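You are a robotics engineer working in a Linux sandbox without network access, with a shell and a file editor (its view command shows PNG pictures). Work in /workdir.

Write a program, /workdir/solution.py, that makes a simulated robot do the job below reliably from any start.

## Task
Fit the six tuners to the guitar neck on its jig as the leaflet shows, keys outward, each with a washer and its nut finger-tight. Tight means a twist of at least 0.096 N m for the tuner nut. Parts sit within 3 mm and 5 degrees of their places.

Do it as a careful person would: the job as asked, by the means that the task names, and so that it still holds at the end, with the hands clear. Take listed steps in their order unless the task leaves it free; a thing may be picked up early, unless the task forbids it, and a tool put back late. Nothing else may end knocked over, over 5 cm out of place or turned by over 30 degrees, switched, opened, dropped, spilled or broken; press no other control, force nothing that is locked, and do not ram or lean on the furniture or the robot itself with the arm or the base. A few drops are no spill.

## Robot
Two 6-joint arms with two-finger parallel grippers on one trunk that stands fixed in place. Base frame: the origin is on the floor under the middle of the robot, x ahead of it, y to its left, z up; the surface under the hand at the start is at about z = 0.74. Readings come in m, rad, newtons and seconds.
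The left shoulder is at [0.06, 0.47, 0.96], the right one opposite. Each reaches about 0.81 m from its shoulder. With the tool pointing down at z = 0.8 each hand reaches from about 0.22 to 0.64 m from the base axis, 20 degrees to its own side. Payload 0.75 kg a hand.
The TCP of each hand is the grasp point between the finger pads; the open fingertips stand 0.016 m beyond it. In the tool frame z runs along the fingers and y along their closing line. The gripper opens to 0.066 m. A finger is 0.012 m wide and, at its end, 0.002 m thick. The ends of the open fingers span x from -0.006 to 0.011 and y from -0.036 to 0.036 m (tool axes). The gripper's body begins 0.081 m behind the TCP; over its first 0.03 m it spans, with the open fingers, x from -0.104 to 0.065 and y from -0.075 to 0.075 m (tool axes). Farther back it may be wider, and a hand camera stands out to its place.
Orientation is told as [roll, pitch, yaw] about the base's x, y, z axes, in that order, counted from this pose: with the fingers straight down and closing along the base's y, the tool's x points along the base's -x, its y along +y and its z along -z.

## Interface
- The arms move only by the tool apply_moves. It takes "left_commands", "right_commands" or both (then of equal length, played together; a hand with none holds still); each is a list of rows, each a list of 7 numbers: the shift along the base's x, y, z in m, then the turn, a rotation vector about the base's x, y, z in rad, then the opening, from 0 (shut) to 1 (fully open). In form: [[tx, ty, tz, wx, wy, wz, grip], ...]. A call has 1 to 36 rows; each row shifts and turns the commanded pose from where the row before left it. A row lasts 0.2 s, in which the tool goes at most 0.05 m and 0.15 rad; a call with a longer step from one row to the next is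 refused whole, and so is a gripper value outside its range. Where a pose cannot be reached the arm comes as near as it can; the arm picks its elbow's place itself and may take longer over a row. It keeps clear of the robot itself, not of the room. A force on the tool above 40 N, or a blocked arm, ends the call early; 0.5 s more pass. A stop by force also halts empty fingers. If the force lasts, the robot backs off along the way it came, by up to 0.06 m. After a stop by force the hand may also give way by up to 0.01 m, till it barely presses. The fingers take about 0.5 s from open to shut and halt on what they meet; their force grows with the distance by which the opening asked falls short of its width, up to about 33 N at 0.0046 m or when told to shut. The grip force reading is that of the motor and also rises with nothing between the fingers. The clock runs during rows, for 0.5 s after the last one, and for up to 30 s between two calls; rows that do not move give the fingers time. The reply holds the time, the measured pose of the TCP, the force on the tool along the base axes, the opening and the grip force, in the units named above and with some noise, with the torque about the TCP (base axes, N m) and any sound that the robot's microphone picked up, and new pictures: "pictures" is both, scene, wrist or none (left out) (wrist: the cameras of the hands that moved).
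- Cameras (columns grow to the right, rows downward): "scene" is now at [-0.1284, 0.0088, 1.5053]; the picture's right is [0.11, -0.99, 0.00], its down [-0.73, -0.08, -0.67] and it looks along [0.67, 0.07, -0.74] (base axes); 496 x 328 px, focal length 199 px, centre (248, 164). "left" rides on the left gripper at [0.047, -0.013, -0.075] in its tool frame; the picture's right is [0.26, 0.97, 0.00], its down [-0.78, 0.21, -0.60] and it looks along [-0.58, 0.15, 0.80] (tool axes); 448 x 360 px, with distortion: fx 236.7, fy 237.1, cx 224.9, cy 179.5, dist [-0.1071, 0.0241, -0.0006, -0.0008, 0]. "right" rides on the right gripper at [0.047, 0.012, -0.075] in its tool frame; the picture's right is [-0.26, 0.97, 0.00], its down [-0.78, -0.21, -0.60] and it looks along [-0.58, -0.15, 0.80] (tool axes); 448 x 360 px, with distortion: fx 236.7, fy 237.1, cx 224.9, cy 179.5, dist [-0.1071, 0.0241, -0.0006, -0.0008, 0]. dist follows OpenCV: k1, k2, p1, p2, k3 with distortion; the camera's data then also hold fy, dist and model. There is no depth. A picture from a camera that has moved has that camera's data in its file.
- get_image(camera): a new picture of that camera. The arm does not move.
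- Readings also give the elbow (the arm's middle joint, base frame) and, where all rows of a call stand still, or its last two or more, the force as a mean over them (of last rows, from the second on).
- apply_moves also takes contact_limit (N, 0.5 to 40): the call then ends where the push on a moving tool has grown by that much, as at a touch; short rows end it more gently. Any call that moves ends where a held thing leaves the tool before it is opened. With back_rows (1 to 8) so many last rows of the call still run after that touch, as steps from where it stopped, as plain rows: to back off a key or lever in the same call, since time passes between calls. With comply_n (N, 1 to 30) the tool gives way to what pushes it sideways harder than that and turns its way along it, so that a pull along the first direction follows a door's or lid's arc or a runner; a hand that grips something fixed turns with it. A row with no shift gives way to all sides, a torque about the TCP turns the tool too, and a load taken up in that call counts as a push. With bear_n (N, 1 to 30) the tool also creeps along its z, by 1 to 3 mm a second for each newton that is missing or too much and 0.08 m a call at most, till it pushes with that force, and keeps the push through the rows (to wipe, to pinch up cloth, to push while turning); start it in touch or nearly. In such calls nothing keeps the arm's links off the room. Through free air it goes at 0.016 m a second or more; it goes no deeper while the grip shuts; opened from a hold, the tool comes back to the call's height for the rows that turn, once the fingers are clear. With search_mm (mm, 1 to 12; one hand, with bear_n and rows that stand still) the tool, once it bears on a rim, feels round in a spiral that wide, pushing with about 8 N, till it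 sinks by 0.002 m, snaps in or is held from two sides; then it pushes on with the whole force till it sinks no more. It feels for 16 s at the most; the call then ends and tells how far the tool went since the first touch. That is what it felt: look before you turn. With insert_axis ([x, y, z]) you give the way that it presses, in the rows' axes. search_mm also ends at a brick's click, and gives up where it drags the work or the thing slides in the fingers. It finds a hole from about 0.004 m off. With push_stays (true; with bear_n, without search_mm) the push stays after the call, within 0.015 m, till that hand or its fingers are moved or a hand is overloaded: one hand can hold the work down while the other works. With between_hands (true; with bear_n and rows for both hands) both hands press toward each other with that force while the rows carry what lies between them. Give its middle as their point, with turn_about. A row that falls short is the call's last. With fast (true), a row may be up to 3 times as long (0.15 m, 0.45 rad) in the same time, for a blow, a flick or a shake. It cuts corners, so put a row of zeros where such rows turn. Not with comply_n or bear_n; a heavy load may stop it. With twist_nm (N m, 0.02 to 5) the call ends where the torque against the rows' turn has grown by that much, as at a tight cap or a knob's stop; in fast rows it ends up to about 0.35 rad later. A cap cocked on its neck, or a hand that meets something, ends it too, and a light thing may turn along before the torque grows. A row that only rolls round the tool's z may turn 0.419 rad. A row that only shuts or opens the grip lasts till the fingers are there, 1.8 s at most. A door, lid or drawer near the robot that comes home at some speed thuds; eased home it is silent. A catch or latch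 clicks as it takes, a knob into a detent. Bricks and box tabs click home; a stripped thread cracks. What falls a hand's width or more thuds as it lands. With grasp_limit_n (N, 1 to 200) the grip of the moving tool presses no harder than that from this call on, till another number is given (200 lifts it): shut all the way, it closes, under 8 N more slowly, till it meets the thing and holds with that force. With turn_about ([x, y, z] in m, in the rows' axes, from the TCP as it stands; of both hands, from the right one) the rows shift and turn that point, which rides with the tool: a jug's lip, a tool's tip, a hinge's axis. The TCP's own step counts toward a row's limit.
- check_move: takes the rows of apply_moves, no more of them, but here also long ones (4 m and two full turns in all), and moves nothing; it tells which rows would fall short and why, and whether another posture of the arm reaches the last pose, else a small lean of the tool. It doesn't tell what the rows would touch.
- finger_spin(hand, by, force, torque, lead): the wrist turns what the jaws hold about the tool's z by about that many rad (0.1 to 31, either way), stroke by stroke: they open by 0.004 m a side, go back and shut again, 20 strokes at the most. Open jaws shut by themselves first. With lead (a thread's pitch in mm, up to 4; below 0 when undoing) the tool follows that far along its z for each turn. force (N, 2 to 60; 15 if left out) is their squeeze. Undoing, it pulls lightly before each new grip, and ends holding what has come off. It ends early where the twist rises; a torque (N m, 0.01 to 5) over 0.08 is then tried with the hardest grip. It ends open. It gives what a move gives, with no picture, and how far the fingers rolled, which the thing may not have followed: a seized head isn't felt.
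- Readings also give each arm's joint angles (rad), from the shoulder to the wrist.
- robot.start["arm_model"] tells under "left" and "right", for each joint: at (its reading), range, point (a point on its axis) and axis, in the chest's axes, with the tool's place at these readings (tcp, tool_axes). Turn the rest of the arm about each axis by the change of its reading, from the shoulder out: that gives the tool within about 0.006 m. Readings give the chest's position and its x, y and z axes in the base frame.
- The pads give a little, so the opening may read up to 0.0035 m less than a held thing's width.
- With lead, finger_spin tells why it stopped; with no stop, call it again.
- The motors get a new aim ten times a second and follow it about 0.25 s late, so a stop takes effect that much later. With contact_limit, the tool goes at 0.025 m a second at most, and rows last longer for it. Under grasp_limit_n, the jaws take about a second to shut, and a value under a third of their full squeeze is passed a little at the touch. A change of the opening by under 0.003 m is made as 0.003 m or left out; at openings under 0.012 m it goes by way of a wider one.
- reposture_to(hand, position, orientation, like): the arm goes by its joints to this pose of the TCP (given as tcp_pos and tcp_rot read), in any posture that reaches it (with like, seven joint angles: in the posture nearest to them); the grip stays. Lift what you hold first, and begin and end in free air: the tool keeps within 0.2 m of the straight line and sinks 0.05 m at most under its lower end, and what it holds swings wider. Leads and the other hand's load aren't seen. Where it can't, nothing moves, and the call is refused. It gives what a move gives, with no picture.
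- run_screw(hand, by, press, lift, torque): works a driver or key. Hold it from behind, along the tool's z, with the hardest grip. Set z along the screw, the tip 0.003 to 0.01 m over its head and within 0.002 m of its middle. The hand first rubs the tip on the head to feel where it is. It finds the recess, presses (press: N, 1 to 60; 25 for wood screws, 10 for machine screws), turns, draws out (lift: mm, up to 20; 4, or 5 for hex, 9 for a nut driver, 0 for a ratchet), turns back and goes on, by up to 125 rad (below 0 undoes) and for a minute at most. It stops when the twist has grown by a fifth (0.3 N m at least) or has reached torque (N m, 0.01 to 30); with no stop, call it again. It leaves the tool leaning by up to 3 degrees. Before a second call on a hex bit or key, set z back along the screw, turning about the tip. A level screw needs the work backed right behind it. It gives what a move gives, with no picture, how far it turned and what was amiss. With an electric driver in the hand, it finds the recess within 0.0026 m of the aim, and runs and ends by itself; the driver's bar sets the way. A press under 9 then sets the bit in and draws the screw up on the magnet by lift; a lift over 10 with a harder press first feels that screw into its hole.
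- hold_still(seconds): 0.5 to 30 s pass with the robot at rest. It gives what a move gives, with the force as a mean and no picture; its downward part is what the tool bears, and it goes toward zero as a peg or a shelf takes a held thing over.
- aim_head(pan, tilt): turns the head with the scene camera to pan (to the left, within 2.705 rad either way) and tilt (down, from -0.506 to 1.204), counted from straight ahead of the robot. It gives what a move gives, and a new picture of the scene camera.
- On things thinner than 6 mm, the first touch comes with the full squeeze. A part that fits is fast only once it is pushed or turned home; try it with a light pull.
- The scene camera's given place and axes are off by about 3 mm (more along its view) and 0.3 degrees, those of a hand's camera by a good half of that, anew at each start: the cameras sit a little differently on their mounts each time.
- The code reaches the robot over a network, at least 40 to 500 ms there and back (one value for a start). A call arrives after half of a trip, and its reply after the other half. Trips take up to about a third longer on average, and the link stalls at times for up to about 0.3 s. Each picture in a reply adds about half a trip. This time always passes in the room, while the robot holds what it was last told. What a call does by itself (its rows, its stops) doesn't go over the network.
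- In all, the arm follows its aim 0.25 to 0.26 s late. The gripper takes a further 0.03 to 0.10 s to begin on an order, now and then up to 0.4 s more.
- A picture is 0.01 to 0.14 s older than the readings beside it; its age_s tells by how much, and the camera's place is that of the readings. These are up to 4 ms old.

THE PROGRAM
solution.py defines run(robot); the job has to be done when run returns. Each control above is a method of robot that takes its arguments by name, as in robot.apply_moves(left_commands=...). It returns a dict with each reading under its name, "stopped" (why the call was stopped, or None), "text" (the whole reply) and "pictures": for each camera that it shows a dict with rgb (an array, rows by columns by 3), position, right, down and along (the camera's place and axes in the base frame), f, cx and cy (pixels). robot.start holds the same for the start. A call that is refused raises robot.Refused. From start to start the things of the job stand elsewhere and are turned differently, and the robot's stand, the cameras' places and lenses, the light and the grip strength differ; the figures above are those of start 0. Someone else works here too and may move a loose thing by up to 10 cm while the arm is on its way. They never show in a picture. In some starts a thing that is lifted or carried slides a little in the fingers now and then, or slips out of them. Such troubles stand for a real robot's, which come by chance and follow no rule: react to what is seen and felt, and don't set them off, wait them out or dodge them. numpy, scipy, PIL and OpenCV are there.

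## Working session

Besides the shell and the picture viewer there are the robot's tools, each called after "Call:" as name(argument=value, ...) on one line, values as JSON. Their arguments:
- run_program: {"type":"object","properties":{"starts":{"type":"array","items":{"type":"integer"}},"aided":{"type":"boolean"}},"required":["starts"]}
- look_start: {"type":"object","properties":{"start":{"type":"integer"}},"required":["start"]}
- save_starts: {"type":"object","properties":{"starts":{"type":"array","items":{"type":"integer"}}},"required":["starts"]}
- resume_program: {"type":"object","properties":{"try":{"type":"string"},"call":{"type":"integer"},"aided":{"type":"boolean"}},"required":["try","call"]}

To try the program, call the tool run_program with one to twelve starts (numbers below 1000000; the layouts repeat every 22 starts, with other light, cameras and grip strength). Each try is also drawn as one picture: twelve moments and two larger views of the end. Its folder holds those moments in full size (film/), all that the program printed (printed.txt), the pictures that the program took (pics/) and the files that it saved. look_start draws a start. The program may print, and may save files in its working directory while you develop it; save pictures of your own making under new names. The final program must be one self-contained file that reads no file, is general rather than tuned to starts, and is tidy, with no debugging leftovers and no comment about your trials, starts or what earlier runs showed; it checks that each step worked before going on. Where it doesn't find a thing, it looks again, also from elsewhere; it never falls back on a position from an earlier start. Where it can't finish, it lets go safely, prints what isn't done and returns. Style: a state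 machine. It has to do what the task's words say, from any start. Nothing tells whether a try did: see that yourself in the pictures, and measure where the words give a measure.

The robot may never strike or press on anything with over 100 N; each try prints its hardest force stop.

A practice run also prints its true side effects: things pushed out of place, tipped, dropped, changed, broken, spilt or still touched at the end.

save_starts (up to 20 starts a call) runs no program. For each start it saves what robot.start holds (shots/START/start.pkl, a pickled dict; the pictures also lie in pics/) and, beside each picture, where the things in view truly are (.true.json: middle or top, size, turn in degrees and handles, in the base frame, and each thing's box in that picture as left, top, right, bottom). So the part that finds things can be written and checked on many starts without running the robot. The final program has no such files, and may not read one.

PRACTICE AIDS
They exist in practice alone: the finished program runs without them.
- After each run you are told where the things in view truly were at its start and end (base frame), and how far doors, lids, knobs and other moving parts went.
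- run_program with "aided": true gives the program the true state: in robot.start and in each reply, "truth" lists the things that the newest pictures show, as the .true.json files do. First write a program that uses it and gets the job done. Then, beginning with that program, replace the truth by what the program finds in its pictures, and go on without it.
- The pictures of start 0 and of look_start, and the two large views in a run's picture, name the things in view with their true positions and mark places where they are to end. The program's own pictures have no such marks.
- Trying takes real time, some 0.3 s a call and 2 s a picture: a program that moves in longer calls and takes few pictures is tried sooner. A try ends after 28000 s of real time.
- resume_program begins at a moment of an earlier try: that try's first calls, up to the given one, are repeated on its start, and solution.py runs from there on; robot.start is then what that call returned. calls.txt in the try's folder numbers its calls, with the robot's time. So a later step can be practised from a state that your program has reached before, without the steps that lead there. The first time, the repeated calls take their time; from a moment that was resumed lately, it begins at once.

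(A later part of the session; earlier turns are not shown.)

```bash
cd /workdir/dev; cat src/30_fingers_plate.py src/40_tuner.py src/45_neck.py src/50_board.py
```

```text
# ---------------------------------------------------------------- the fingers in the picture

def finger_outline(view, _):
    back, across = np.linspace(0.002, 0.04, 14), np.linspace(0.2, 0.8, 7)
    (left, right), half, parts = (-0.002, 0.0074), view.opening / 2, []
    for side in (-1, 1):
        parts += [(np.c_[left - 0.3775 * back, side * (half + 0.109 * back), TIP_Z - back],
                   np.tile([0.3775, -side * 0.109, 1], (14, 1)), np.tile([-1, 0, 0], (14, 1))),
                  (np.c_[left + (right - left) * across, np.full(7, side * half), np.full(7, TIP_Z)],
                   np.tile([1, 0, 0], (7, 1)), np.tile([0, 0, 1], (7, 1))),
                  (np.c_[right + 0.0002 + 0.211 * back, side * (half + 0.0031 + 0.405 * back), TIP_Z - back][:7],
                   np.tile([-0.211, -side * 0.405, 1], (7, 1)), np.tile([0.3, side, 0], (7, 1)))]
    return [Edges(view.rgb.max(2), *joined(parts), 10)]


# ---------------------------------------------------------------- the jig

PLATE_TOP, POCKET_DEPTH = 0.756, 0.004
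PLATE = rectangle(-0.0431, 0.0431, -0.077, 0.073)
POCKET = rectangle(-0.01025, 0.01025, -0.0113, 0.0113)
SEATS = np.array([[x, y, 0] for y in (0.038, 0, -0.038) for x in (0.025, -0.025)])
JIG_POINTS = np.vstack([lattice(steps(-0.07, 0.07, 0.007), steps(-0.09, 0.085, 0.007), [-0.004]),
                        lattice(steps(-0.043, 0.043, 0.005), steps(-0.077, 0.073, 0.005), [0]),
                        lattice(steps(-0.048, 0.048, 0.008), steps(0.085, 0.56, 0.008), [-0.004]),
                        lattice(steps(-0.048, 0.048, 0.008), steps(0.48, 0.54, 0.008), [0.01, 0.03])])
PLATE_PATTERN = Pattern(MM, (grown(PLATE, 0.011), -1), (PLATE, 1), *[(POCKET + seat[:2], -3) for seat in SEATS])
LEAFLET_PATTERN = Pattern(4 * MM, (rectangle(-0.02, 0.02, -0.28, 0.28), -1), (rectangle(0, 0.02, -0.225, 0.225), 0),
                          (rectangle(0, 0.02, -0.205, 0.205), 1))


def is_red(view):
    return (view.red > 1.9 * view.green) & (view.red > 1.9 * view.blue) & (view.red > 60)


def plate_outline(view, T):
    parts = [polygon(PLATE, 0, 0.004, 0.03)]
    for seat in SEATS:
        points, tangents, normals = polygon(POCKET + seat[:2], 0, 0.003)
        parts.append((points, tangents, -normals))
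    points, tangents, normals = joined(parts)
    wall = facing(view, T, points, normals)
    redness, red = view.red - 1.45 * view.green, is_red(view).astype(np.float32)

    def red_inside(hits, across):
        return sample(red, hits + 3 * across) > 0.5

    return [Edges(redness, points[k], tangents[k], -normals[k], 12, weight, red_inside)
            for k, weight in ((~wall, 1.0), (wall, 0.01))]


def locate_plate(view, guess):
    """The plate's pose in a hand picture whose camera may be a few centimetres and degrees off."""
    rough, _ = PLATE_PATTERN.search(view, is_red(view) * 100.0, guess, 0.05, np.arange(-10, 11, 2.5))
    return Fit(view, plate_outline, rough, spread(20, 20, 8, 8), (12, 9, 6, 4, 2.5, 1.5, 1.5))


def find_leaflet(scene, plate):
    """The middle of the leaflet's lower edge, with x pointing to its back."""
    return LEAFLET_PATTERN.search(scene, scene.blue, level(moved(plate, [0.17, 0.2, 0]), TABLE), np.array([0.11, 0.2]),
                                  np.arange(-25, 26, 2))


def fit_mount(hand, views):
    """The camera's place on the hand, from where the fingers show in its pictures."""
    view = views[0]
    view.rgb = np.sort([v.rgb for v in views], axis=0)[-2]
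    view.hidden[:] = 0
    view.pose = hand.given_mount
    tries = [Fit(view, finger_outline, flat(shift), spread(6, 6, 0.15, 0.15), (12, 9, 6, 4, 2.5, 1.5))
             for shift in np.vstack([np.zeros(3), np.eye(3), -np.eye(3)]) * 0.003]
    fit = max(tries, key=lambda f: f.count)
    return inverse(fit.pose) @ hand.given_mount, fit.share


def calibrate(sightings, plate):
    """Solve for each arm's joint offsets and for the plate's pose.

    sightings: for each hand a list of (joints, the plate's pose in the camera frame).
    """
    hands = list(sightings)
    mounts = [hand.mount for hand in hands]
    prior = np.r_[[0.008, 0.008, 2 * DEG], np.tile(np.r_[[0.03, 0.015, 0.015, 0.08, 0.04, 0.04], [0.002] * 3,
                                                         [0.3 * MM] * 3, [0.2 * DEG] * 3], len(hands))]

    def apply(x):
        for hand, mount, own in zip(hands, mounts, x[3:].reshape(len(hands), -1)):
            hand.offsets, hand.shift, hand.tip = own[:6], own[6:9], own[9:12]
            hand.mount = turned(mount, rot(own[12:]), np.array([0, 0, TIP_Z]))
        return moved(plate, [x[0], x[1], 0]) @ flat((0, 0, 0), x[2])

    def misses(x):
        T, out = apply(x), []
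        for hand in hands:
            for joints, seen in sightings[hand]:
                S = hand.pose_at(joints) @ hand.mount @ seen
                out += [(S[:3, 3] - T[:3, 3]) / (0.4 * MM), rotvec(S[:3, :3] @ T[:3, :3].T) / (0.15 * DEG)]
        return np.concatenate(out + [x / prior])

    solution = least_squares(misses, np.zeros(len(prior)), x_scale=prior, loss="soft_l1", f_scale=2)
    return apply(solution.x), np.sqrt(np.mean(solution.fun ** 2))


# ---------------------------------------------------------------- the tuners
# A tuner's frame stands at the foot of its post, with the key along +x.

PINCH = np.array([0.003, 0, 0.008])
BODY, BODY_TOP = rectangle(-0.0096, 0.0096, -0.0106, 0.0106), 0.0114
BUSH_RADIUS, BUSH_TOP, POST_RADIUS, POST_TOP = 0.0049, 0.033, 0.0028, 0.0433
KEY_MIDDLE, KEY_TOP = 0.0307, 0.011
KEY = np.array([[KEY_MIDDLE + 0.0083 * np.sign(c) * abs(c) ** 0.725, 0.01055 * np.sign(s) * abs(s) ** 0.725]
                for c, s in circle((0, 0, 0), 1, 28)[0][:, :2]])
TUNER_BASE_POINTS = np.vstack([lattice(steps(-0.01, 0.01, 0.004), steps(-0.011, 0.011, 0.004), [0.012]),
                               lattice(steps(0.022, 0.039, 0.004), steps(-0.0105, 0.0105, 0.004), [KEY_TOP])])
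TUNER_POINTS = np.vstack([TUNER_BASE_POINTS, cylinder(BUSH_RADIUS, 0.018, 0.024), cylinder(BUSH_RADIUS, 0.028, BUSH_TOP),
                          cylinder(POST_RADIUS, 0.038, POST_TOP)])
TUNER_SOLIDS = [prism(BODY, 0, BODY_TOP), cylinder(BUSH_RADIUS, BODY_TOP, BUSH_TOP), cylinder(POST_RADIUS, BUSH_TOP, POST_TOP),
                cylinder(0.002, 0.0096, 0.0225)[:, ::-1] + UP * 0.008, prism(KEY, 0.005, KEY_TOP)]


def resting(turn):
    """The pose of a tuner that is turned so and rests on the origin."""
    points = np.vstack(TUNER_SOLIDS) @ rot(turn).T
    return frame(rot(turn), -np.r_[rot(turn)[:2] @ [0.01, 0, 0.015], points[:, 2].min()])


TUNER_RESTS = [resting(np.zeros(3))] + [resting(np.array(axis) * angle * DEG) for axis in ((1, 0, 0), (-1, 0, 0), (0, -1, 0))
                                        for angle in (90, 102)]


def in_sight(view, T, points, solids, margin=1):
    """Which of the points lie clear of the solids' outlines in the picture."""
    cover = sum(view.silhouette(place(T, solid), margin) for solid in solids).astype(np.float32)
    return sample(cover, view.project(place(T, points))) < 0.01


def tuner_outline(view, T):
    points, tangents, normals = polygon(KEY, KEY_TOP, 1, 0.25)
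    wall = facing(view, T, points, normals)
    parts = [((points, tangents, normals), ~wall, 1.0), ((points, tangents, normals), wall, 0.3),
             (polygon(BODY, BODY_TOP, 0.0015), True, 0.6)]
    solids = [cylinder(BUSH_RADIUS, BODY_TOP, BUSH_TOP), cylinder(POST_RADIUS, BUSH_TOP, POST_TOP),
              prism(rectangle(0.01, 0.0225, -0.002, 0.002), 0.007, 0.011)]
    edges = []
    for (points, tangents, normals), chosen, weight in parts:
        keep = chosen & in_sight(view, T, points, solids)
        edges.append(Edges(view.blue, points[keep], tangents[keep], -normals[keep], 10, weight))
    return edges


def flanks(view, T, centre, radius, low, high):
    """The two lines along which the camera's rays graze an upright cylinder."""
    aside = np.cross(UP, unit((place(inverse(T), view.eye) - centre) * [1, 1, 0]))
    axis = centre + steps(low, high, 0.0007)[:, None] * UP
    return joined([(axis + side * radius, np.tile(UP, (len(axis), 1)), np.tile(side, (len(axis), 1))) for side in (aside, -aside)])


def post_edges(view, T, foot=np.zeros(3)):
    return joined([circle(foot + UP * POST_TOP, POST_RADIUS - 0.0004, 20), flanks(view, T, foot, POST_RADIUS, 0.036, POST_TOP - MM)])


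def posts_outline(view, T):
    return [Edges(view.rgb, *joined([post_edges(view, T, seat - UP * POCKET_DEPTH) for seat in SEATS]), 14)]


def whole_tuner_outline(view, T):
    return tuner_outline(view, T) + [Edges(view.rgb, *post_edges(view, T), 14, 0.6)]


def find_post(view, T, reach):
    """Where near its place the picture best shows the end of a tuner's post, an evenly coloured disc with a clear rim.

    Gives the level shift from that place, and how good the likeness is.
    """
    step, half = 0.25 * MM, (0.0035 + reach,) * 2
    plan = np.dstack([view.plan(channel, raised(T, POST_TOP), half, step) for channel in cv2.split(np.sqrt(view.rgb))])
    slopes = np.stack(np.gradient(np.nan_to_num(plan), axis=(0, 1)), -1)
    grid = np.moveaxis(np.mgrid[-14:15, -14:15], 0, -1) * step

    def mean(values, weights):
        return cv2.matchTemplate(values.astype(np.float32), (weights / weights.sum()).astype(np.float32), cv2.TM_CCORR)

    rough = mean(norm(norm(slopes, 3), 2), norm(grid, 2) < 1.7 * MM)
    rim = [mean(norm(slopes @ way, 2), np.exp(-0.5 * (norm(grid - way * 2.55 * MM, 2) / step) ** 2))
           for way in circle((0, 0, 0), 1, 16)[0][:, :2]]
    likeness = np.log(np.add(rim, 0.05)).mean(0) - np.log(rough + 0.08)
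    shift = np.unravel_index(likeness.argmax(), likeness.shape) - (np.array(likeness.shape) - 1) / 2
    return T[:3, :2] @ shift * step, float(likeness.max())


def sits_flat(view, seat):
    """Whether the tuner stands upright in its pocket rather than with an edge on the rim."""
    fit = Fit(view, whole_tuner_outline, seat, spread(0.5, 0.3, 0.5, 1), (3, 2, 1.5, 1.5))
    trace("sits", fit.count, round(fit.share, 2), (fit.pose[:3, 3] - seat[:3, 3]) * 1e3, round(find_post(view, seat, MM)[1], 2), find_post(view, seat, 0.011)[0] * 1e3, round(find_post(view, seat, 0.011)[1], 2))
    return fit.share > 0.45 and find_post(view, seat, MM)[1] > 0.25


def find_tuners(view):
    """Fits of the upright tuners that a hand picture shows well."""
    step, half = 0.0015, 0.3
    below = flat([*view.eye[:2], TABLE + KEY_TOP])
    plan = view.plan(view.blue, below, (half, half), step)
    light = np.log(np.nan_to_num(plan, nan=np.nanmedian(plan)) + 8).astype(np.float32)
    round_spot = cv2.getStructuringElement(cv2.MORPH_ELLIPSE, (9, 9))
    solid = cv2.morphologyEx(light, cv2.MORPH_OPEN, round_spot)
    raised_spots = cv2.morphologyEx(solid, cv2.MORPH_TOPHAT, cv2.getStructuringElement(cv2.MORPH_ELLIPSE, (19, 19)))
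    _, _, stats, centres = cv2.connectedComponentsWithStats((raised_spots > 0.35).astype(np.uint8))
    probes = np.array([[x, y, BODY_TOP] for x in (-0.007, 0, 0.007) for y in (-0.008, 0.008)]
                      + [[x, 0, KEY_TOP] for x in (0.013, 0.016, 0.019)])
    gaps = np.array([[x, y, KEY_TOP] for x in (0.014, 0.018) for y in (-0.009, -0.006, 0.006, 0.009)])
    fits = []
    for area, centre in zip(stats[1:, 4] * step ** 2, centres[1:]):
        key = place(below, [*(centre[::-1] * step - half), -KEY_TOP])
        if not 1.5e-4 < area < 6e-4 or norm(key[:2] - view.eye[:2]) > 1.6 * (view.eye[2] - TABLE):
            continue

        def contrast(T):
            on, off = (np.nan_to_num(sample(view.blue, view.project(place(T, p)))) for p in (probes, gaps))
            return np.sqrt(on).mean() - np.sqrt(off).mean()

        guess = max((flat(key, yaw) @ flat([-KEY_MIDDLE, 0, 0]) for yaw in np.arange(0, 360, 5) * DEG), key=contrast)
        fit = Fit(view, tuner_outline, guess, spread(4, 1.0, 0.3, 10), (3, 2.5, 1.5, 1.5))
        if fit.share > 0.66 and fit.count > 42:
            fits.append(fit)
    return fits


def any_way_up_outline(view, T):
    """The silhouette of a tuner in any position."""
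    eye, parts = place(inverse(T), view.eye), []
    for solid in TUNER_SOLIDS:
        corners = solid[cv2.convexHull(view.project(place(T, solid)).astype(np.float32), returnPoints=False)[:, 0]]
        sides = [(a + (b - a) * k, unit(b - a)) for a, b in zip(corners, np.roll(corners, -1, 0))
                 for count in [int(norm(b - a) / 0.0015) + 1] for k in (np.arange(count) + 0.5) / count]
        points, tangents = np.moveaxis(np.array(sides), 1, 0)
        inward = unit(np.cross(tangents, points - eye))
        inward *= np.sign(((solid.mean(0) - points) * inward).sum(1))[:, None]
        keep = in_sight(view, T, points, [other for other in TUNER_SOLIDS if other is not solid])
        parts.append((points[keep], tangents[keep], inward[keep]))
    return [Edges(view.blue, *joined(parts), 8)]


def find_fallen_tuner(view, ground):
    """The best fit of a tuner, whichever way up, to a bright patch in the open part of the picture; None without one.

    `ground` gives the height of what lies under a pose.
    """
    light = np.log(cv2.GaussianBlur(view.blue, (0, 0), 0.8) + 8)
    size = int(0.034 * view.focal[0] / (view.eye[2] - TABLE)) | 1
    bright = np.clip(cv2.morphologyEx(light, cv2.MORPH_TOPHAT, np.ones((size, size))) / 0.2 - 1.3, -1, 1) * (1 - view.hidden)
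    _, _, stats, centres = cv2.connectedComponentsWithStats((bright > 0).astype(np.uint8))
    matches = []
    for centre in centres[1:][np.abs(np.log(stats[1:, 4] / (0.4 * size ** 2))) < 1.3]:
        spot = flat(view.at_height([centre], TABLE + 0.015)[0])
        spot[2, 3] = ground(spot)
        if apart(spot, view.pose) > view.eye[2] - TABLE:
            continue
        for T in [spot @ flat((0, 0, 0), yaw * DEG) @ rest for rest in TUNER_RESTS for yaw in range(0, 360, 10)]:
            cover = np.max([view.silhouette(place(T, solid)) for solid in TUNER_SOLIDS], 0)
            x, y, width, height = cv2.boundingRect(cover)
            patch = np.pad(bright, size // 2)[y:y + height + size - 1, x:x + width + size - 1]
            _, score, _, shift = cv2.minMaxLoc(cv2.matchTemplate(patch, cover[y:y + height, x:x + width].astype(np.float32), cv2.TM_CCORR))
            here, there = view.at_height([centre, centre + shift - size // 2], spot[2, 3] + 0.01)
            matches.append((score, moved(T, there - here)))
    guesses = [T for _, T in sorted(matches, key=lambda match: -match[0])[:12]]
    fits = [Fit(view, any_way_up_outline, T, spread(2, 1.5, 8, 8), (5, 4, 3, 2, 1.5, 1.5)) for T in guesses]
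    return max(fits, key=lambda fit: fit.count * fit.share, default=None)
# ---------------------------------------------------------------- the neck
# Its frame stands on the headstock's face, amid the six holes, with the heel along +y.

HEAD_THICKNESS, HOLE_RADIUS, FRETBOARD_TOP = 0.015, 0.00522, 0.012
NECK_BALANCE, NECK_SEAT = 0.243, 0.022
HEAD = np.array([[-0.012, -0.086], [0.041, -0.072], [0.039, 0.06], [0.024, 0.077], [-0.024, 0.077], [-0.039, 0.06],
                 [-0.041, -0.066]])
HEAD_POINTS = lattice(steps(-0.041, 0.041, 0.004), steps(-0.082, 0.09, 0.004), [0])
NECK_POINTS = np.vstack([HEAD_POINTS, lattice(steps(-0.027, 0.027, 0.006), steps(0.094, 0.548, 0.006), [FRETBOARD_TOP + 0.002])])
HEAD_PATTERN = Pattern(3 * MM, (rectangle(-0.056, 0.056, -0.1, 0.14), -1), (rectangle(-0.024, 0.024, 0.07, 0.1), 1), (HEAD, 1))
HOLES_PATTERN = Pattern(MM, *[(disc(seat, radius), value) for radius, value in ((0.009, 1), (0.005, -1)) for seat in SEATS])


def head_outline(view, T):
    points, tangents, normals = polygon(HEAD, 0, 0.003)
    rim = ~facing(view, T, points, normals) & (points[:, 1] < 0.07)
    return [Edges(view.red, *joined([circle(seat, HOLE_RADIUS, 20) for seat in SEATS]), 25),
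            Edges(view.rgb, points[rim], tangents[rim], normals[rim], 20)]


def spot_neck(scene, guess):
    return HEAD_PATTERN.search(scene, scene.red - scene.blue, guess, np.array([0.2, 0.3]), range(-30, 31, 5))


def locate_neck(view, guess, reach=0.06, turn=24):
    rough, _ = HOLES_PATTERN.search(view, view.red, guess, reach, np.arange(-turn, turn + 1, 3))
    return Fit(view, head_outline, rough, spread(5, 5, 3, 4), (8, 6, 4, 2.5, 1.5, 1.5))


# ---------------------------------------------------------------- the peg board, washers and nuts
# A washer's or nut's frame stands in the middle of its top face; a nut has flats towards +x and -x.

BOARD, BOARD_TOP, PEG_TOP = rectangle(-0.0725, 0.0725, -0.055, 0.055), TABLE + 0.012, 0.008
WASHER_RADIUS, WASHER_THICKNESS, PIN_RADIUS, PIN_HEIGHT = 0.009, 0.0016, 0.004, 0.0014
NUT_WIDTH, NUT_THICKNESS, BORE_RADIUS, THREAD_PITCH = 0.014, 0.0063, 0.005, 0.001
HEXAGON = circle((0, 0, 0), NUT_WIDTH / np.sqrt(3), 6)[0][:, :2] @ rot_z(np.pi / 2)[:2, :2].T
WASHER_PEGS = lattice([-0.051, -0.017], [-0.034, 0, 0.034], [PEG_TOP + WASHER_THICKNESS])
NUT_PEGS = lattice([0.017, 0.051], [-0.034, 0, 0.034], [PEG_TOP + NUT_THICKNESS])
BOARD_POINTS = np.vstack([lattice(steps(-0.0725, 0.0725, 0.005), steps(-0.055, 0.055, 0.005), [0]),
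                          *[circle([*peg[:2], PEG_TOP + 0.002], 0.0065, 8)[0] for peg in (*WASHER_PEGS, *NUT_PEGS)]])
BOARD_PATTERN = Pattern(3 * MM, (grown(BOARD, 0.015), -1), (BOARD, 1),
                        *[(disc(peg, 0.011), 0) for peg in (*WASHER_PEGS, *NUT_PEGS)])


def board_outline(view, T):
    points, tangents, normals = polygon(BOARD, 0, 0.005, 0.06)
    wall = facing(view, T, points, normals)
    return [Edges(view.blue, points[k], tangents[k], -normals[k], 20, weight) for k, weight in ((~wall, 1.0), (wall, 0.2))]


def spot_board(scene, guess):
    return BOARD_PATTERN.search(scene, scene.blue, guess, 0.3, range(-90, 90, 6))


def locate_board(view, guess, reach=0.11):
    rough, _ = BOARD_PATTERN.search(view, view.blue, guess, reach, np.arange(-36, 37, 3))
    return Fit(view, board_outline, rough, spread(4, 1.5, 0.3, 3), (8, 6, 4, 2.5, 1.5))


def brass_end_ahead(view, board):
    """The full board's pose, turned so that +x points to the nuts."""
    rings = np.vstack([circle(peg, 0.0061, 12)[0] for peg in NUT_PEGS])
    return max([board, board @ flat((0, 0, 0), np.pi)],
               key=lambda T: np.nansum(sample(view.green - view.blue, view.project(place(T, rings)))))


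def washer_outline(view, T):
    parts = []
    for radius, outward in ((WASHER_RADIUS, 1), (HOLE_RADIUS, -1)):
        points, tangents, normals = circle((0, 0, 0), radius, int(radius * 4400))
        wall = facing(view, T, points, outward * normals)
        parts.append((points - UP * WASHER_THICKNESS * wall[:, None], tangents, outward * normals))
    return [Edges(view.rgb.max(2), *joined(parts), 12)]


def pin_outline(view, T):
    """The end of the peg that stands in a washer."""
    points, tangents, normals = circle(UP * PIN_HEIGHT, PIN_RADIUS, 28)
    far = normals @ unit(place(inverse(T), view.eye)) < 0.25
    return [Edges(view.red, points[far], tangents[far], -normals[far], 12)]


def nut_outline(view, T):
    top, bottom = polygon(HEXAGON, 0, 0.0012), polygon(HEXAGON, -NUT_THICKNESS, 0.0012)
    wall = facing(view, T, top[0], top[2])
    return [Edges(view.rgb, *joined([top, [column[wall] for column in bottom], circle((0, 0, 0), BORE_RADIUS, 24)]), 14)]


def find_nut(view, foot, yaw):
    """A fit of the nut on this post, anywhere on its thread."""
    view.hide(cylinder(POST_RADIUS, LOOSE_NUT_TOP, POST_TOP) + foot, 1)
    guesses = [flat(foot + UP * top, yaw) for top in steps(TIGHT_NUT_TOP, LOOSE_NUT_TOP, 1.3 * MM)]
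    guesses += around(guesses[-1], 1.6 * MM)
    return best_fit(view, nut_outline, [T @ flat((0, 0, 0), turn * DEG) for T in guesses for turn in (0, -20, 20)], spread(0.4, 1, 1.5, 8))


def has_washer(view, foot):
    """Whether a grey ring covers the yellow wood round this post."""
    inner, outer = (view.project(circle(foot + UP * WASHER_TOP, radius, 36)[0]) for radius in (0.0074, 0.012))
    inner, outer = (np.nanmedian(sample(view.red - view.blue, uv[view.open_at(uv)])) for uv in (inner, outer))
    trace("washer %.0f %.0f" % (inner, outer))
    return inner < 0.5 * outer


def spot_rings(view, kind, T, reach):
    """Places within reach of T, on its level, where a dark ring or a brass spot stands out all round; the clearest first."""
    step, edge = 0.5 * MM, kind.width / 2
    image = -np.log(view.grey + 5) if kind is WASHER else np.log(view.red + 10) - 0.5 * np.log(view.blue + 10)
    plan = view.plan(image, T, (reach + 26 * step,) * 2, step)
    x, y = np.mgrid[-26:27, -26:27] * step
    radii, sectors = np.hypot(x, y), np.floor(np.arctan2(y, x) * 4 / np.pi) % 8
    ring, outside = (radii > HOLE_RADIUS) & (radii < edge), (radii > edge + 0.0007) & (radii < edge + 0.0035)

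    def mean(values, zone):
        return cv2.matchTemplate(np.nan_to_num(values).astype(np.float32), (zone / zone.sum()).astype(np.float32), cv2.TM_CCORR)

    contrasts = np.sort([mean(plan, ring & (sectors == k)) - mean(plan, outside & (sectors == k)) for k in range(8)], 0)
    scores = contrasts[1:5].mean(0) * (mean(np.isnan(plan), radii < edge + 0.003) < 0.01)
    if kind is WASHER:
        through = mean(plan, radii < 0.0045) - mean(plan, outside)
        unevenness = np.sqrt(np.abs(mean(plan ** 2, outside) - mean(plan, outside) ** 2))
        scores -= np.maximum(through, -0.5 * through) + 0.8 * unevenness
    peaks = np.argwhere((scores == cv2.dilate(scores, np.ones((25, 25)))) & (scores > (0.03 if kind is WASHER else 0.2)))
    return [T @ flat([*(peak - (len(scores) - 1) / 2) * step, 0]) for peak in sorted(peaks, key=lambda peak: -scores[tuple(peak)])]


class Kind:
    """Washers or nuts, with the grips that take one off its peg and off a level surface, by lean and azimuth."""

    def __init__(self, name, pegs, outline, width, thickness, reach_down, azimuths, pinch, shut, squeeze):
        self.name, self.pegs, self.outline, self.width, self.thickness = name, pegs, outline, width, thickness
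        self.pinch, self.shut, self.squeeze, self.opening = pinch, shut, squeeze, width + 0.011
        self.body = cylinder(WASHER_RADIUS, -thickness, 0)
        self.peg_grips, self.flat_grips = (
            np.array([[tips(-UP * depth, azimuth * DEG, lean) for azimuth in azimuths] for lean in RING_LEANS])
            for tips, depth in ((tips_at, reach_down), (tips_on, thickness - HOVER)))

    def locate(self, view, guess, reach):
        return best_fit(view, self.outline, around(guess, reach), spread(2, 0.5, 1.5, 5))


class Ring:
    """A washer or nut that is still to be fitted; it is on a peg, or else lies flat somewhere."""

    def __init__(self, kind, peg=None, pose=None):
        self.kind, self.peg, self.pose, self.misses = kind, peg, pose, 0

    @property
    def grips(self):
        return self.kind.flat_grips if self.peg is None else self.kind.peg_grips

    def locate(self, view):
        """The pose at which to grip the ring, or None if the picture doesn't show it at its place."""
        if self.kind is WASHER and self.peg is None:
            return next(iter(spot_rings(view, WASHER, self.pose, 0.008)), None)
        fit = self.kind.locate(view, self.pose, 4.6 * MM)
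        trace("near", fit.count, round(fit.share, 2), (fit.pose[:3, 3] - self.pose[:3, 3]) * 1e3, rotvec(fit.pose[:3, :3] @ self.pose[:3, :3].T) / DEG)
        if self.kind is NUT:
            return level(fit.pose, self.pose[2, 3]) if fit.share > 0.5 else None
        pin = best_fit(view, pin_outline, around(level(fit.pose, self.pose[2, 3]), 1.6 * MM), spread(1, 0.1, 0.1, 0.1))
        return flat(pin.pose[:3, 3], yaw_of(self.pose)) if fit.share > 0.33 and pin.share > 0.4 else None


RING_LEANS, HOVER = np.array([0, 12, 22, 30, -12, -22, -30, -36, -41, -45, -48, -51]) * DEG, 0.004
HEAD_FACE = NECK_SEAT + POCKET_DEPTH
WASHER_TOP = HEAD_FACE + WASHER_THICKNESS
LOOSE_NUT_TOP, TIGHT_NUT_TOP = 0.0402, WASHER_TOP + NUT_THICKNESS
WASHER = Kind("washer", WASHER_PEGS, washer_outline, 2 * WASHER_RADIUS, WASHER_THICKNESS, 0.007, range(0, 360, 15), 0.0153, 0.0145, 3)
NUT = Kind("nut", NUT_PEGS, nut_outline, NUT_WIDTH, NUT_THICKNESS, 0.009, range(30, 360, 60), 0.0126, 0, 10)
```

```bash
cd /workdir/dev; cat src/60_room.py src/70_job.py
```

```text
# ---------------------------------------------------------------- what stands where

STAND_POINTS = np.vstack([lattice([STAND_FRONT + 0.008], steps(-0.7, 0.7, 0.008), steps(0.77, STAND_TOP + 0.008, 0.012)),
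                          lattice([0.08, 0.11, 0.14], steps(-0.7, 0.7, 0.02), [STAND_TOP + 0.008])])
LEAFLET_POINTS = np.array([[LEAFLET_SLOPE * z - 0.008, y, z] for y in steps(-LEAFLET_SIZE[0] - 0.008, LEAFLET_SIZE[0] + 0.008, 0.012)
                           for z in steps(0, LEAFLET_SIZE[1] + 0.008, 0.012)])


class Room:
    """The last seen poses of the things on the table."""

    def __init__(self):
        self.plate = self.leaflet = self.neck = self.neck_place = self.board = None
        self.loose_tuners = []
        self.used_spots = []
        self.neck_on = False
        self.seated, self.washers, self.nuts, self.tight = [], [], [], []
        self.rings = [Ring(kind, peg) for kind in (WASHER, NUT) for peg in kind.pegs]

    def set_board(self, pose):
        self.board = pose
        for ring in self.rings:
            if ring.peg is not None:
                ring.pose = pose @ flat(ring.peg)

    def seat(self, index):
        """The pose of a tuner in its pocket, key outward."""
        return self.plate @ flat(SEATS[index] - UP * POCKET_DEPTH, 0 if SEATS[index, 0] > 0 else np.pi)

    def ground(self, pose):
        """The height of what is known to lie under the pose."""
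        points = self.obstacles()
        return points[norm(points[:, :2] - pose[:2, 3], 1) < 0.009, 2].max(initial=TABLE)

    def obstacles(self, apart_from=None):
        """Points on everything that the gripper must not touch, leaving out the part at the given pose and what lies under it."""
        things = [(np.eye(4), STAND_POINTS), (self.plate, JIG_POINTS), (self.leaflet, LEAFLET_POINTS),
                  (self.neck, NECK_POINTS), (self.board, BOARD_POINTS)]
        parts = [(T, TUNER_POINTS) for T in self.loose_tuners + [self.seat(k) for k in self.seated]]
        parts += [(self.seat(k), cylinder(WASHER_RADIUS, WASHER_TOP, TIGHT_NUT_TOP)) for k in self.tight]
        parts += [(ring.pose, ring.kind.body) for ring in self.rings if ring.pose is not None]
        things += [(T, points) for T, points in parts if apart_from is None or apart(T, apart_from) > 0.008]
        points = np.vstack([place(T, points) for T, points in things if T is not None])
        if self.neck_on and apart_from is not None and apart(apart_from, self.plate) < 0.06:
            points = points[points[:, 2] > self.neck[2, 3] + MM]
        elif apart_from is not None:
            points = points[norm(points[:, :2] - apart_from[:2, 3], 1) > 0.009]
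        return points


def apart(A, B):
    return norm(A[:2, 3] - B[:2, 3])


# ---------------------------------------------------------------- the job

SURVEY_SPOTS = [(0.3, -0.32), (0.5, -0.4), (0.65, -0.2), (0.28, -0.12), (0.61, -0.03), (0.42, 0.05), (0.58, 0.15), (0.68, -0.38),
                (0.68, -0.08), (0.24, -0.42), (0.22, -0.22), (0.22, -0.03), (0.42, -0.25), (0.42, -0.1), (0.55, -0.12),
                (0.42, -0.52), (0.6, -0.52), (0.42, 0.22), (0.55, 0.05), (0.3, 0.12)]

TUNER_LEANS, TUNER_AZIMUTHS, _ = np.vstack([lattice([0, 12, 22, 30, 38, 45, -12, -24, -36, -44], range(0, 360, 10), [0]),
                                            lattice([-51, -55, -59], range(0, 360, 3), [0])]).T
TUNER_GRIPS = np.array([tool_at(UP * (0.025 if lean > -40 else 0.029), attitude(azimuth * DEG, lean * DEG),
                                PINCH + UP * (0 if lean > -40 else 0.003)) for lean, azimuth in zip(TUNER_LEANS, TUNER_AZIMUTHS)])
CARRYING_COST = 0.6 * (TUNER_LEANS / 45) ** 2
SEATING_COST = (CARRYING_COST + np.where(TUNER_LEANS < -24, np.inf, 1.2 * (TUNER_LEANS / 45) ** 2)
                + np.interp(np.abs(wrap(TUNER_AZIMUTHS, 360)), [0, 40, 70, 100, 135, 160], [4, 2.5, 0.6, 0, 0, 0.4]))
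REGRIP_COST = 2.0
TIP_IN, DRAG_FORCE, DRAG_WEIGHT, SWAY_FORCE = 5 * DEG, 1.3, 1.8, 0.8


NECK_GRIPS = [tool_at([0, NECK_BALANCE, 0.003 + 0.024 * np.sin(tilt * DEG) * 0.4], rot_y(tilt * DEG) @ attitude(yaw * DEG, lean * DEG), [0, 0, 0.006])
              for tilt in (0, 8, 15, 22) for lean, yaw in ((0, -90), (0, 90), (-15, -90), (-30, -90))]
NECK_OPENING = 0.06

RELAY_COST = 12
POST_YAWS = np.arange(0, 360, 10) * DEG
STROKE_OPENING, STROKE_GRIP, SNUG_TWIST, TIGHT_TWIST = 0.03, 23, 0.1, 0.16
PRISED_OPENING, LOWEST_TIPS = NUT_WIDTH - 0.00035, WASHER_TOP + 0.0019
FLAT = 60 * DEG

MOST_VISITS = {"find_things": 3, "search_tuners": 14, "pick_tuner": 50, "take_tuner_out": 14, "pick_neck": 8, "choose_ring": 36,
               "press_washer": 20, "check_nut": 70, "grip_nut": 400, "recover": 12}


class Job:
    """A state machine: each state is a method that does one step, checks it and returns the next state."""

    def __init__(self, robot):
        self.robot = robot
        self.left, self.right = self.hands = [Hand(robot, name) for name in ("left", "right")]
        self.room = Room()
        self.hand = self.cargo = self.trouble = self.failed_state = None
        self.last_held, self.calibrated = SURVEY_SPOTS[0], False
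        self.failed_grips = []
        self.visits = Counter()

    def step(self, state):
        """Carry out one state and give the next."""
        name = state.__name__
        self.visits[name] += 1
        if self.visits[name] > MOST_VISITS.get(name, np.inf):
            self.trouble = f"{self.trouble or 'it did not work'}, and {name} was tried too often"
            return self.give_up
        try:
            return state()
        except (Trouble, self.robot.Refused) as trouble:
            trace("!! TROUBLE", type(trouble).__name__, trouble, self.robot.n)
            self.trouble, self.failed_state = trouble, name
            return None if state in (self.give_up, self.finish) else self.recover

    def next_step(self):
        room = self.room
        if not self.calibrated:
            return self.find_things
        if len(room.seated) < 6:
            return self.choose_tuner
        if not room.neck_on:
            return self.check_tuners
        if len(room.tight) < len(room.nuts):
            return self.plan_strokes
        if len(room.tight) < 6:
            return self.choose_ring
        return self.finish

    def finish(self):
        for hand in self.hands:
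            self.park(hand)

    # ------------------------------------------------------------ looking

    def park(self, hand):
        spot = frame(attitude(0, 0), hand.shoulder + [0.24, 0.05 * np.sign(hand.shoulder[1]), 0])
        if norm(hand.pose[:3, 3] - spot[:3, 3]) > 0.03:
            hand.travel(spot, 0.87)

    def take(self, hand):
        """Have the table to this hand alone."""
        self.park(self.left if hand is self.right else self.right)
        return hand

    def overview(self, pan=0.0):
        for hand in self.hands:
            self.park(hand)
        return View(self.robot.aim_head(pan=pan, tilt=0.9)["pictures"]["scene"])

    def viewpoints(self, hand, target, distance, aside=0):
        """Free poses from which the hand's camera has the target in the middle or aside by some degrees, each with a cost."""
        ray = rot_y(aside * DEG) @ hand.mount[:3, 2]
        poses = np.array([tool_at(target, attitude(yaw * DEG, lean * DEG), hand.mount[:3, 3] + ray * distance)
                          for yaw in range(0, 360, 12) for lean in (37, 25, 12, 0, -12, -24)])
        obstacles = self.room.obstacles()
        poses = poses[hand.margin(poses) > 0.1]
        poses = [T for T in poses if OPEN_HAND.clearance(T, obstacles) > 0.012]
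        return [(np.arccos(-T[2, :3] @ ray) + 0.08 * abs(hand.joints_for(T)[5] - hand.joints[5]) + 0.01 * aside
                 + 0.3 * (hand is self.left), hand, T) for T in poses]

    def look_at(self, target, distance, hands=None, alone=True, asides=(0,)):
        """A hand picture of the target, from as nearly above as an arm can get."""
        for further in (1, 1.3, 1.7):
            choices = [choice for hand in hands or self.hands for aside in asides
                       for choice in self.viewpoints(hand, target, distance * further, aside)]
            if choices:
                _, hand, T = min(choices, key=lambda choice: choice[0])
                if alone:
                    self.take(hand)
                hand.grip = 1.0
                hand.travel(T)
                return hand.look()
        raise Trouble("no camera gets a view of the place")

    def relocate(self, guess, locate, distance, in_scene, hands=None):
        """A view and a fit of a thing, which may have been moved since it was last seen."""
        for _ in range(4):
            view = self.look_at(guess[:3, 3], distance, hands)
            fit = locate(view, guess)
            trace("relocate", round(fit.share, 2), (fit.pose[:3, 3] - guess[:3, 3]) * 1e3, wrap(yaw_of(fit.pose) - yaw_of(guess)) / DEG)
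            if fit.share > 0.5 and apart(fit.pose, guess) < 0.035:
                return view, fit.pose
            guess = level(fit.pose, guess[2, 3]) if fit.share > 0.5 else in_scene(self.overview(), guess)[0]
        raise Trouble("the neck or the peg board is no longer to be found")

    def sight_board(self):
        view, pose = self.relocate(self.room.board, locate_board, 0.2, spot_board)
        self.room.set_board(level(pose, BOARD_TOP))
        return view

    def sight_loose_neck(self):
        view, pose = self.relocate(self.room.neck, locate_neck, 0.2, spot_neck, [self.right])
        if pose[2, 3] < TABLE + HEAD_THICKNESS + 0.007:
            pose = self.room.neck_place = level(pose, TABLE + HEAD_THICKNESS)
        self.room.neck = pose
        return view

    # ------------------------------------------------------------ getting ready

    def find_things(self):
        room = self.room
        for pan in (0.0, 0.2, -0.2):
            scene = self.overview(pan)
            room.plate, plate = PLATE_PATTERN.search(scene, is_red(scene) * 100.0, flat([0.48, 0, PLATE_TOP]),
                                                     np.array([0.2, 0.3]), (-5, 0, 5))
            room.leaflet, leaflet = find_leaflet(scene, room.plate)
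            scene.hide(place(room.plate, JIG_POINTS))
            room.neck, neck = spot_neck(scene, flat([0.33, 0, TABLE + HEAD_THICKNESS]))
            room.board, board = spot_board(scene, flat([0.5, -0.2, BOARD_TOP]))
            trace("scores", plate, leaflet, neck, board)
            if min(plate, leaflet, neck, board) > 0.3:
                for hand in self.hands:
                    hand.leaflet = room.leaflet
                return self.calibrate_arms
        raise Trouble("the jig, the neck or the peg board was not found")

    def calibrate_arms(self):
        sightings = {}
        for hand in self.hands:
            self.take(hand)
            poses = []
            for distance in (0.187, 0.24, 0.3):
                if len(poses) < 20:
                    poses += [T for _, _, T in self.viewpoints(hand, self.room.plate[:3, 3], distance) if T[2, 3] > 0.81]
            chosen = [max(poses, key=lambda T: hand.joints_for(T)[5])]
            while len(chosen) < 6:
                chosen.append(max(poses, key=lambda T: min(angle_between(T, S) + 3 * norm(T[:3, 2] - S[:3, 2]) for S in chosen)))
            views, sightings[hand] = [], []
            for T in sorted(chosen, key=lambda T: hand.joints_for(T)[5]):
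                hand.travel(T)
                views.append(hand.look())
                fit = locate_plate(views[-1], self.room.plate)
                if fit.share > 0.5:
                    sightings[hand].append((hand.joints, inverse(views[-1].pose) @ fit.pose))
            hand.mount, share = fit_mount(hand, views)
            trace(hand.name, len(sightings[hand]), "fingers", share)
        self.room.plate, misfit = calibrate(sightings, self.room.plate)
        trace("plate", self.room.plate[:3, 3] * 1e3, yaw_of(self.room.plate) / DEG, misfit)
        return self.survey

    def note_tuners(self, view):
        """Add the loose tuners that the picture shows to the list, or put their poses right."""
        room = self.room
        for fit in find_tuners(view):
            T = level(fit.pose, TABLE)
            if min(apart(T, room.seat(k)) for k in range(6)) > 0.03:
                room.loose_tuners = [S for S in room.loose_tuners if apart(S, T) > 0.018] + [T]

    def survey(self):
        room = self.room
        view = self.sight_board()
        room.set_board(brass_end_ahead(view, room.board))
        self.note_tuners(view)
        self.note_tuners(self.sight_loose_neck())
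        self.calibrated = True
        trace("board", room.board[:3, 3] * 1e3, yaw_of(room.board) / DEG, "neck", room.neck[:3, 3] * 1e3, yaw_of(room.neck) / DEG)
        return self.search_tuners

    def search_tuners(self):
        room = self.room
        for spot in SURVEY_SPOTS:
            if len(room.loose_tuners) + len(room.seated) >= 6:
                break
            self.note_tuners(self.look_at(np.array([*spot, TABLE]), 0.22))
        trace([(*(T[:2, 3] * 1e3).round(), round(yaw_of(T) / DEG)) for T in room.loose_tuners])
        if not room.loose_tuners:
            raise Trouble("no more tuners were found")
        return self.choose_tuner
```

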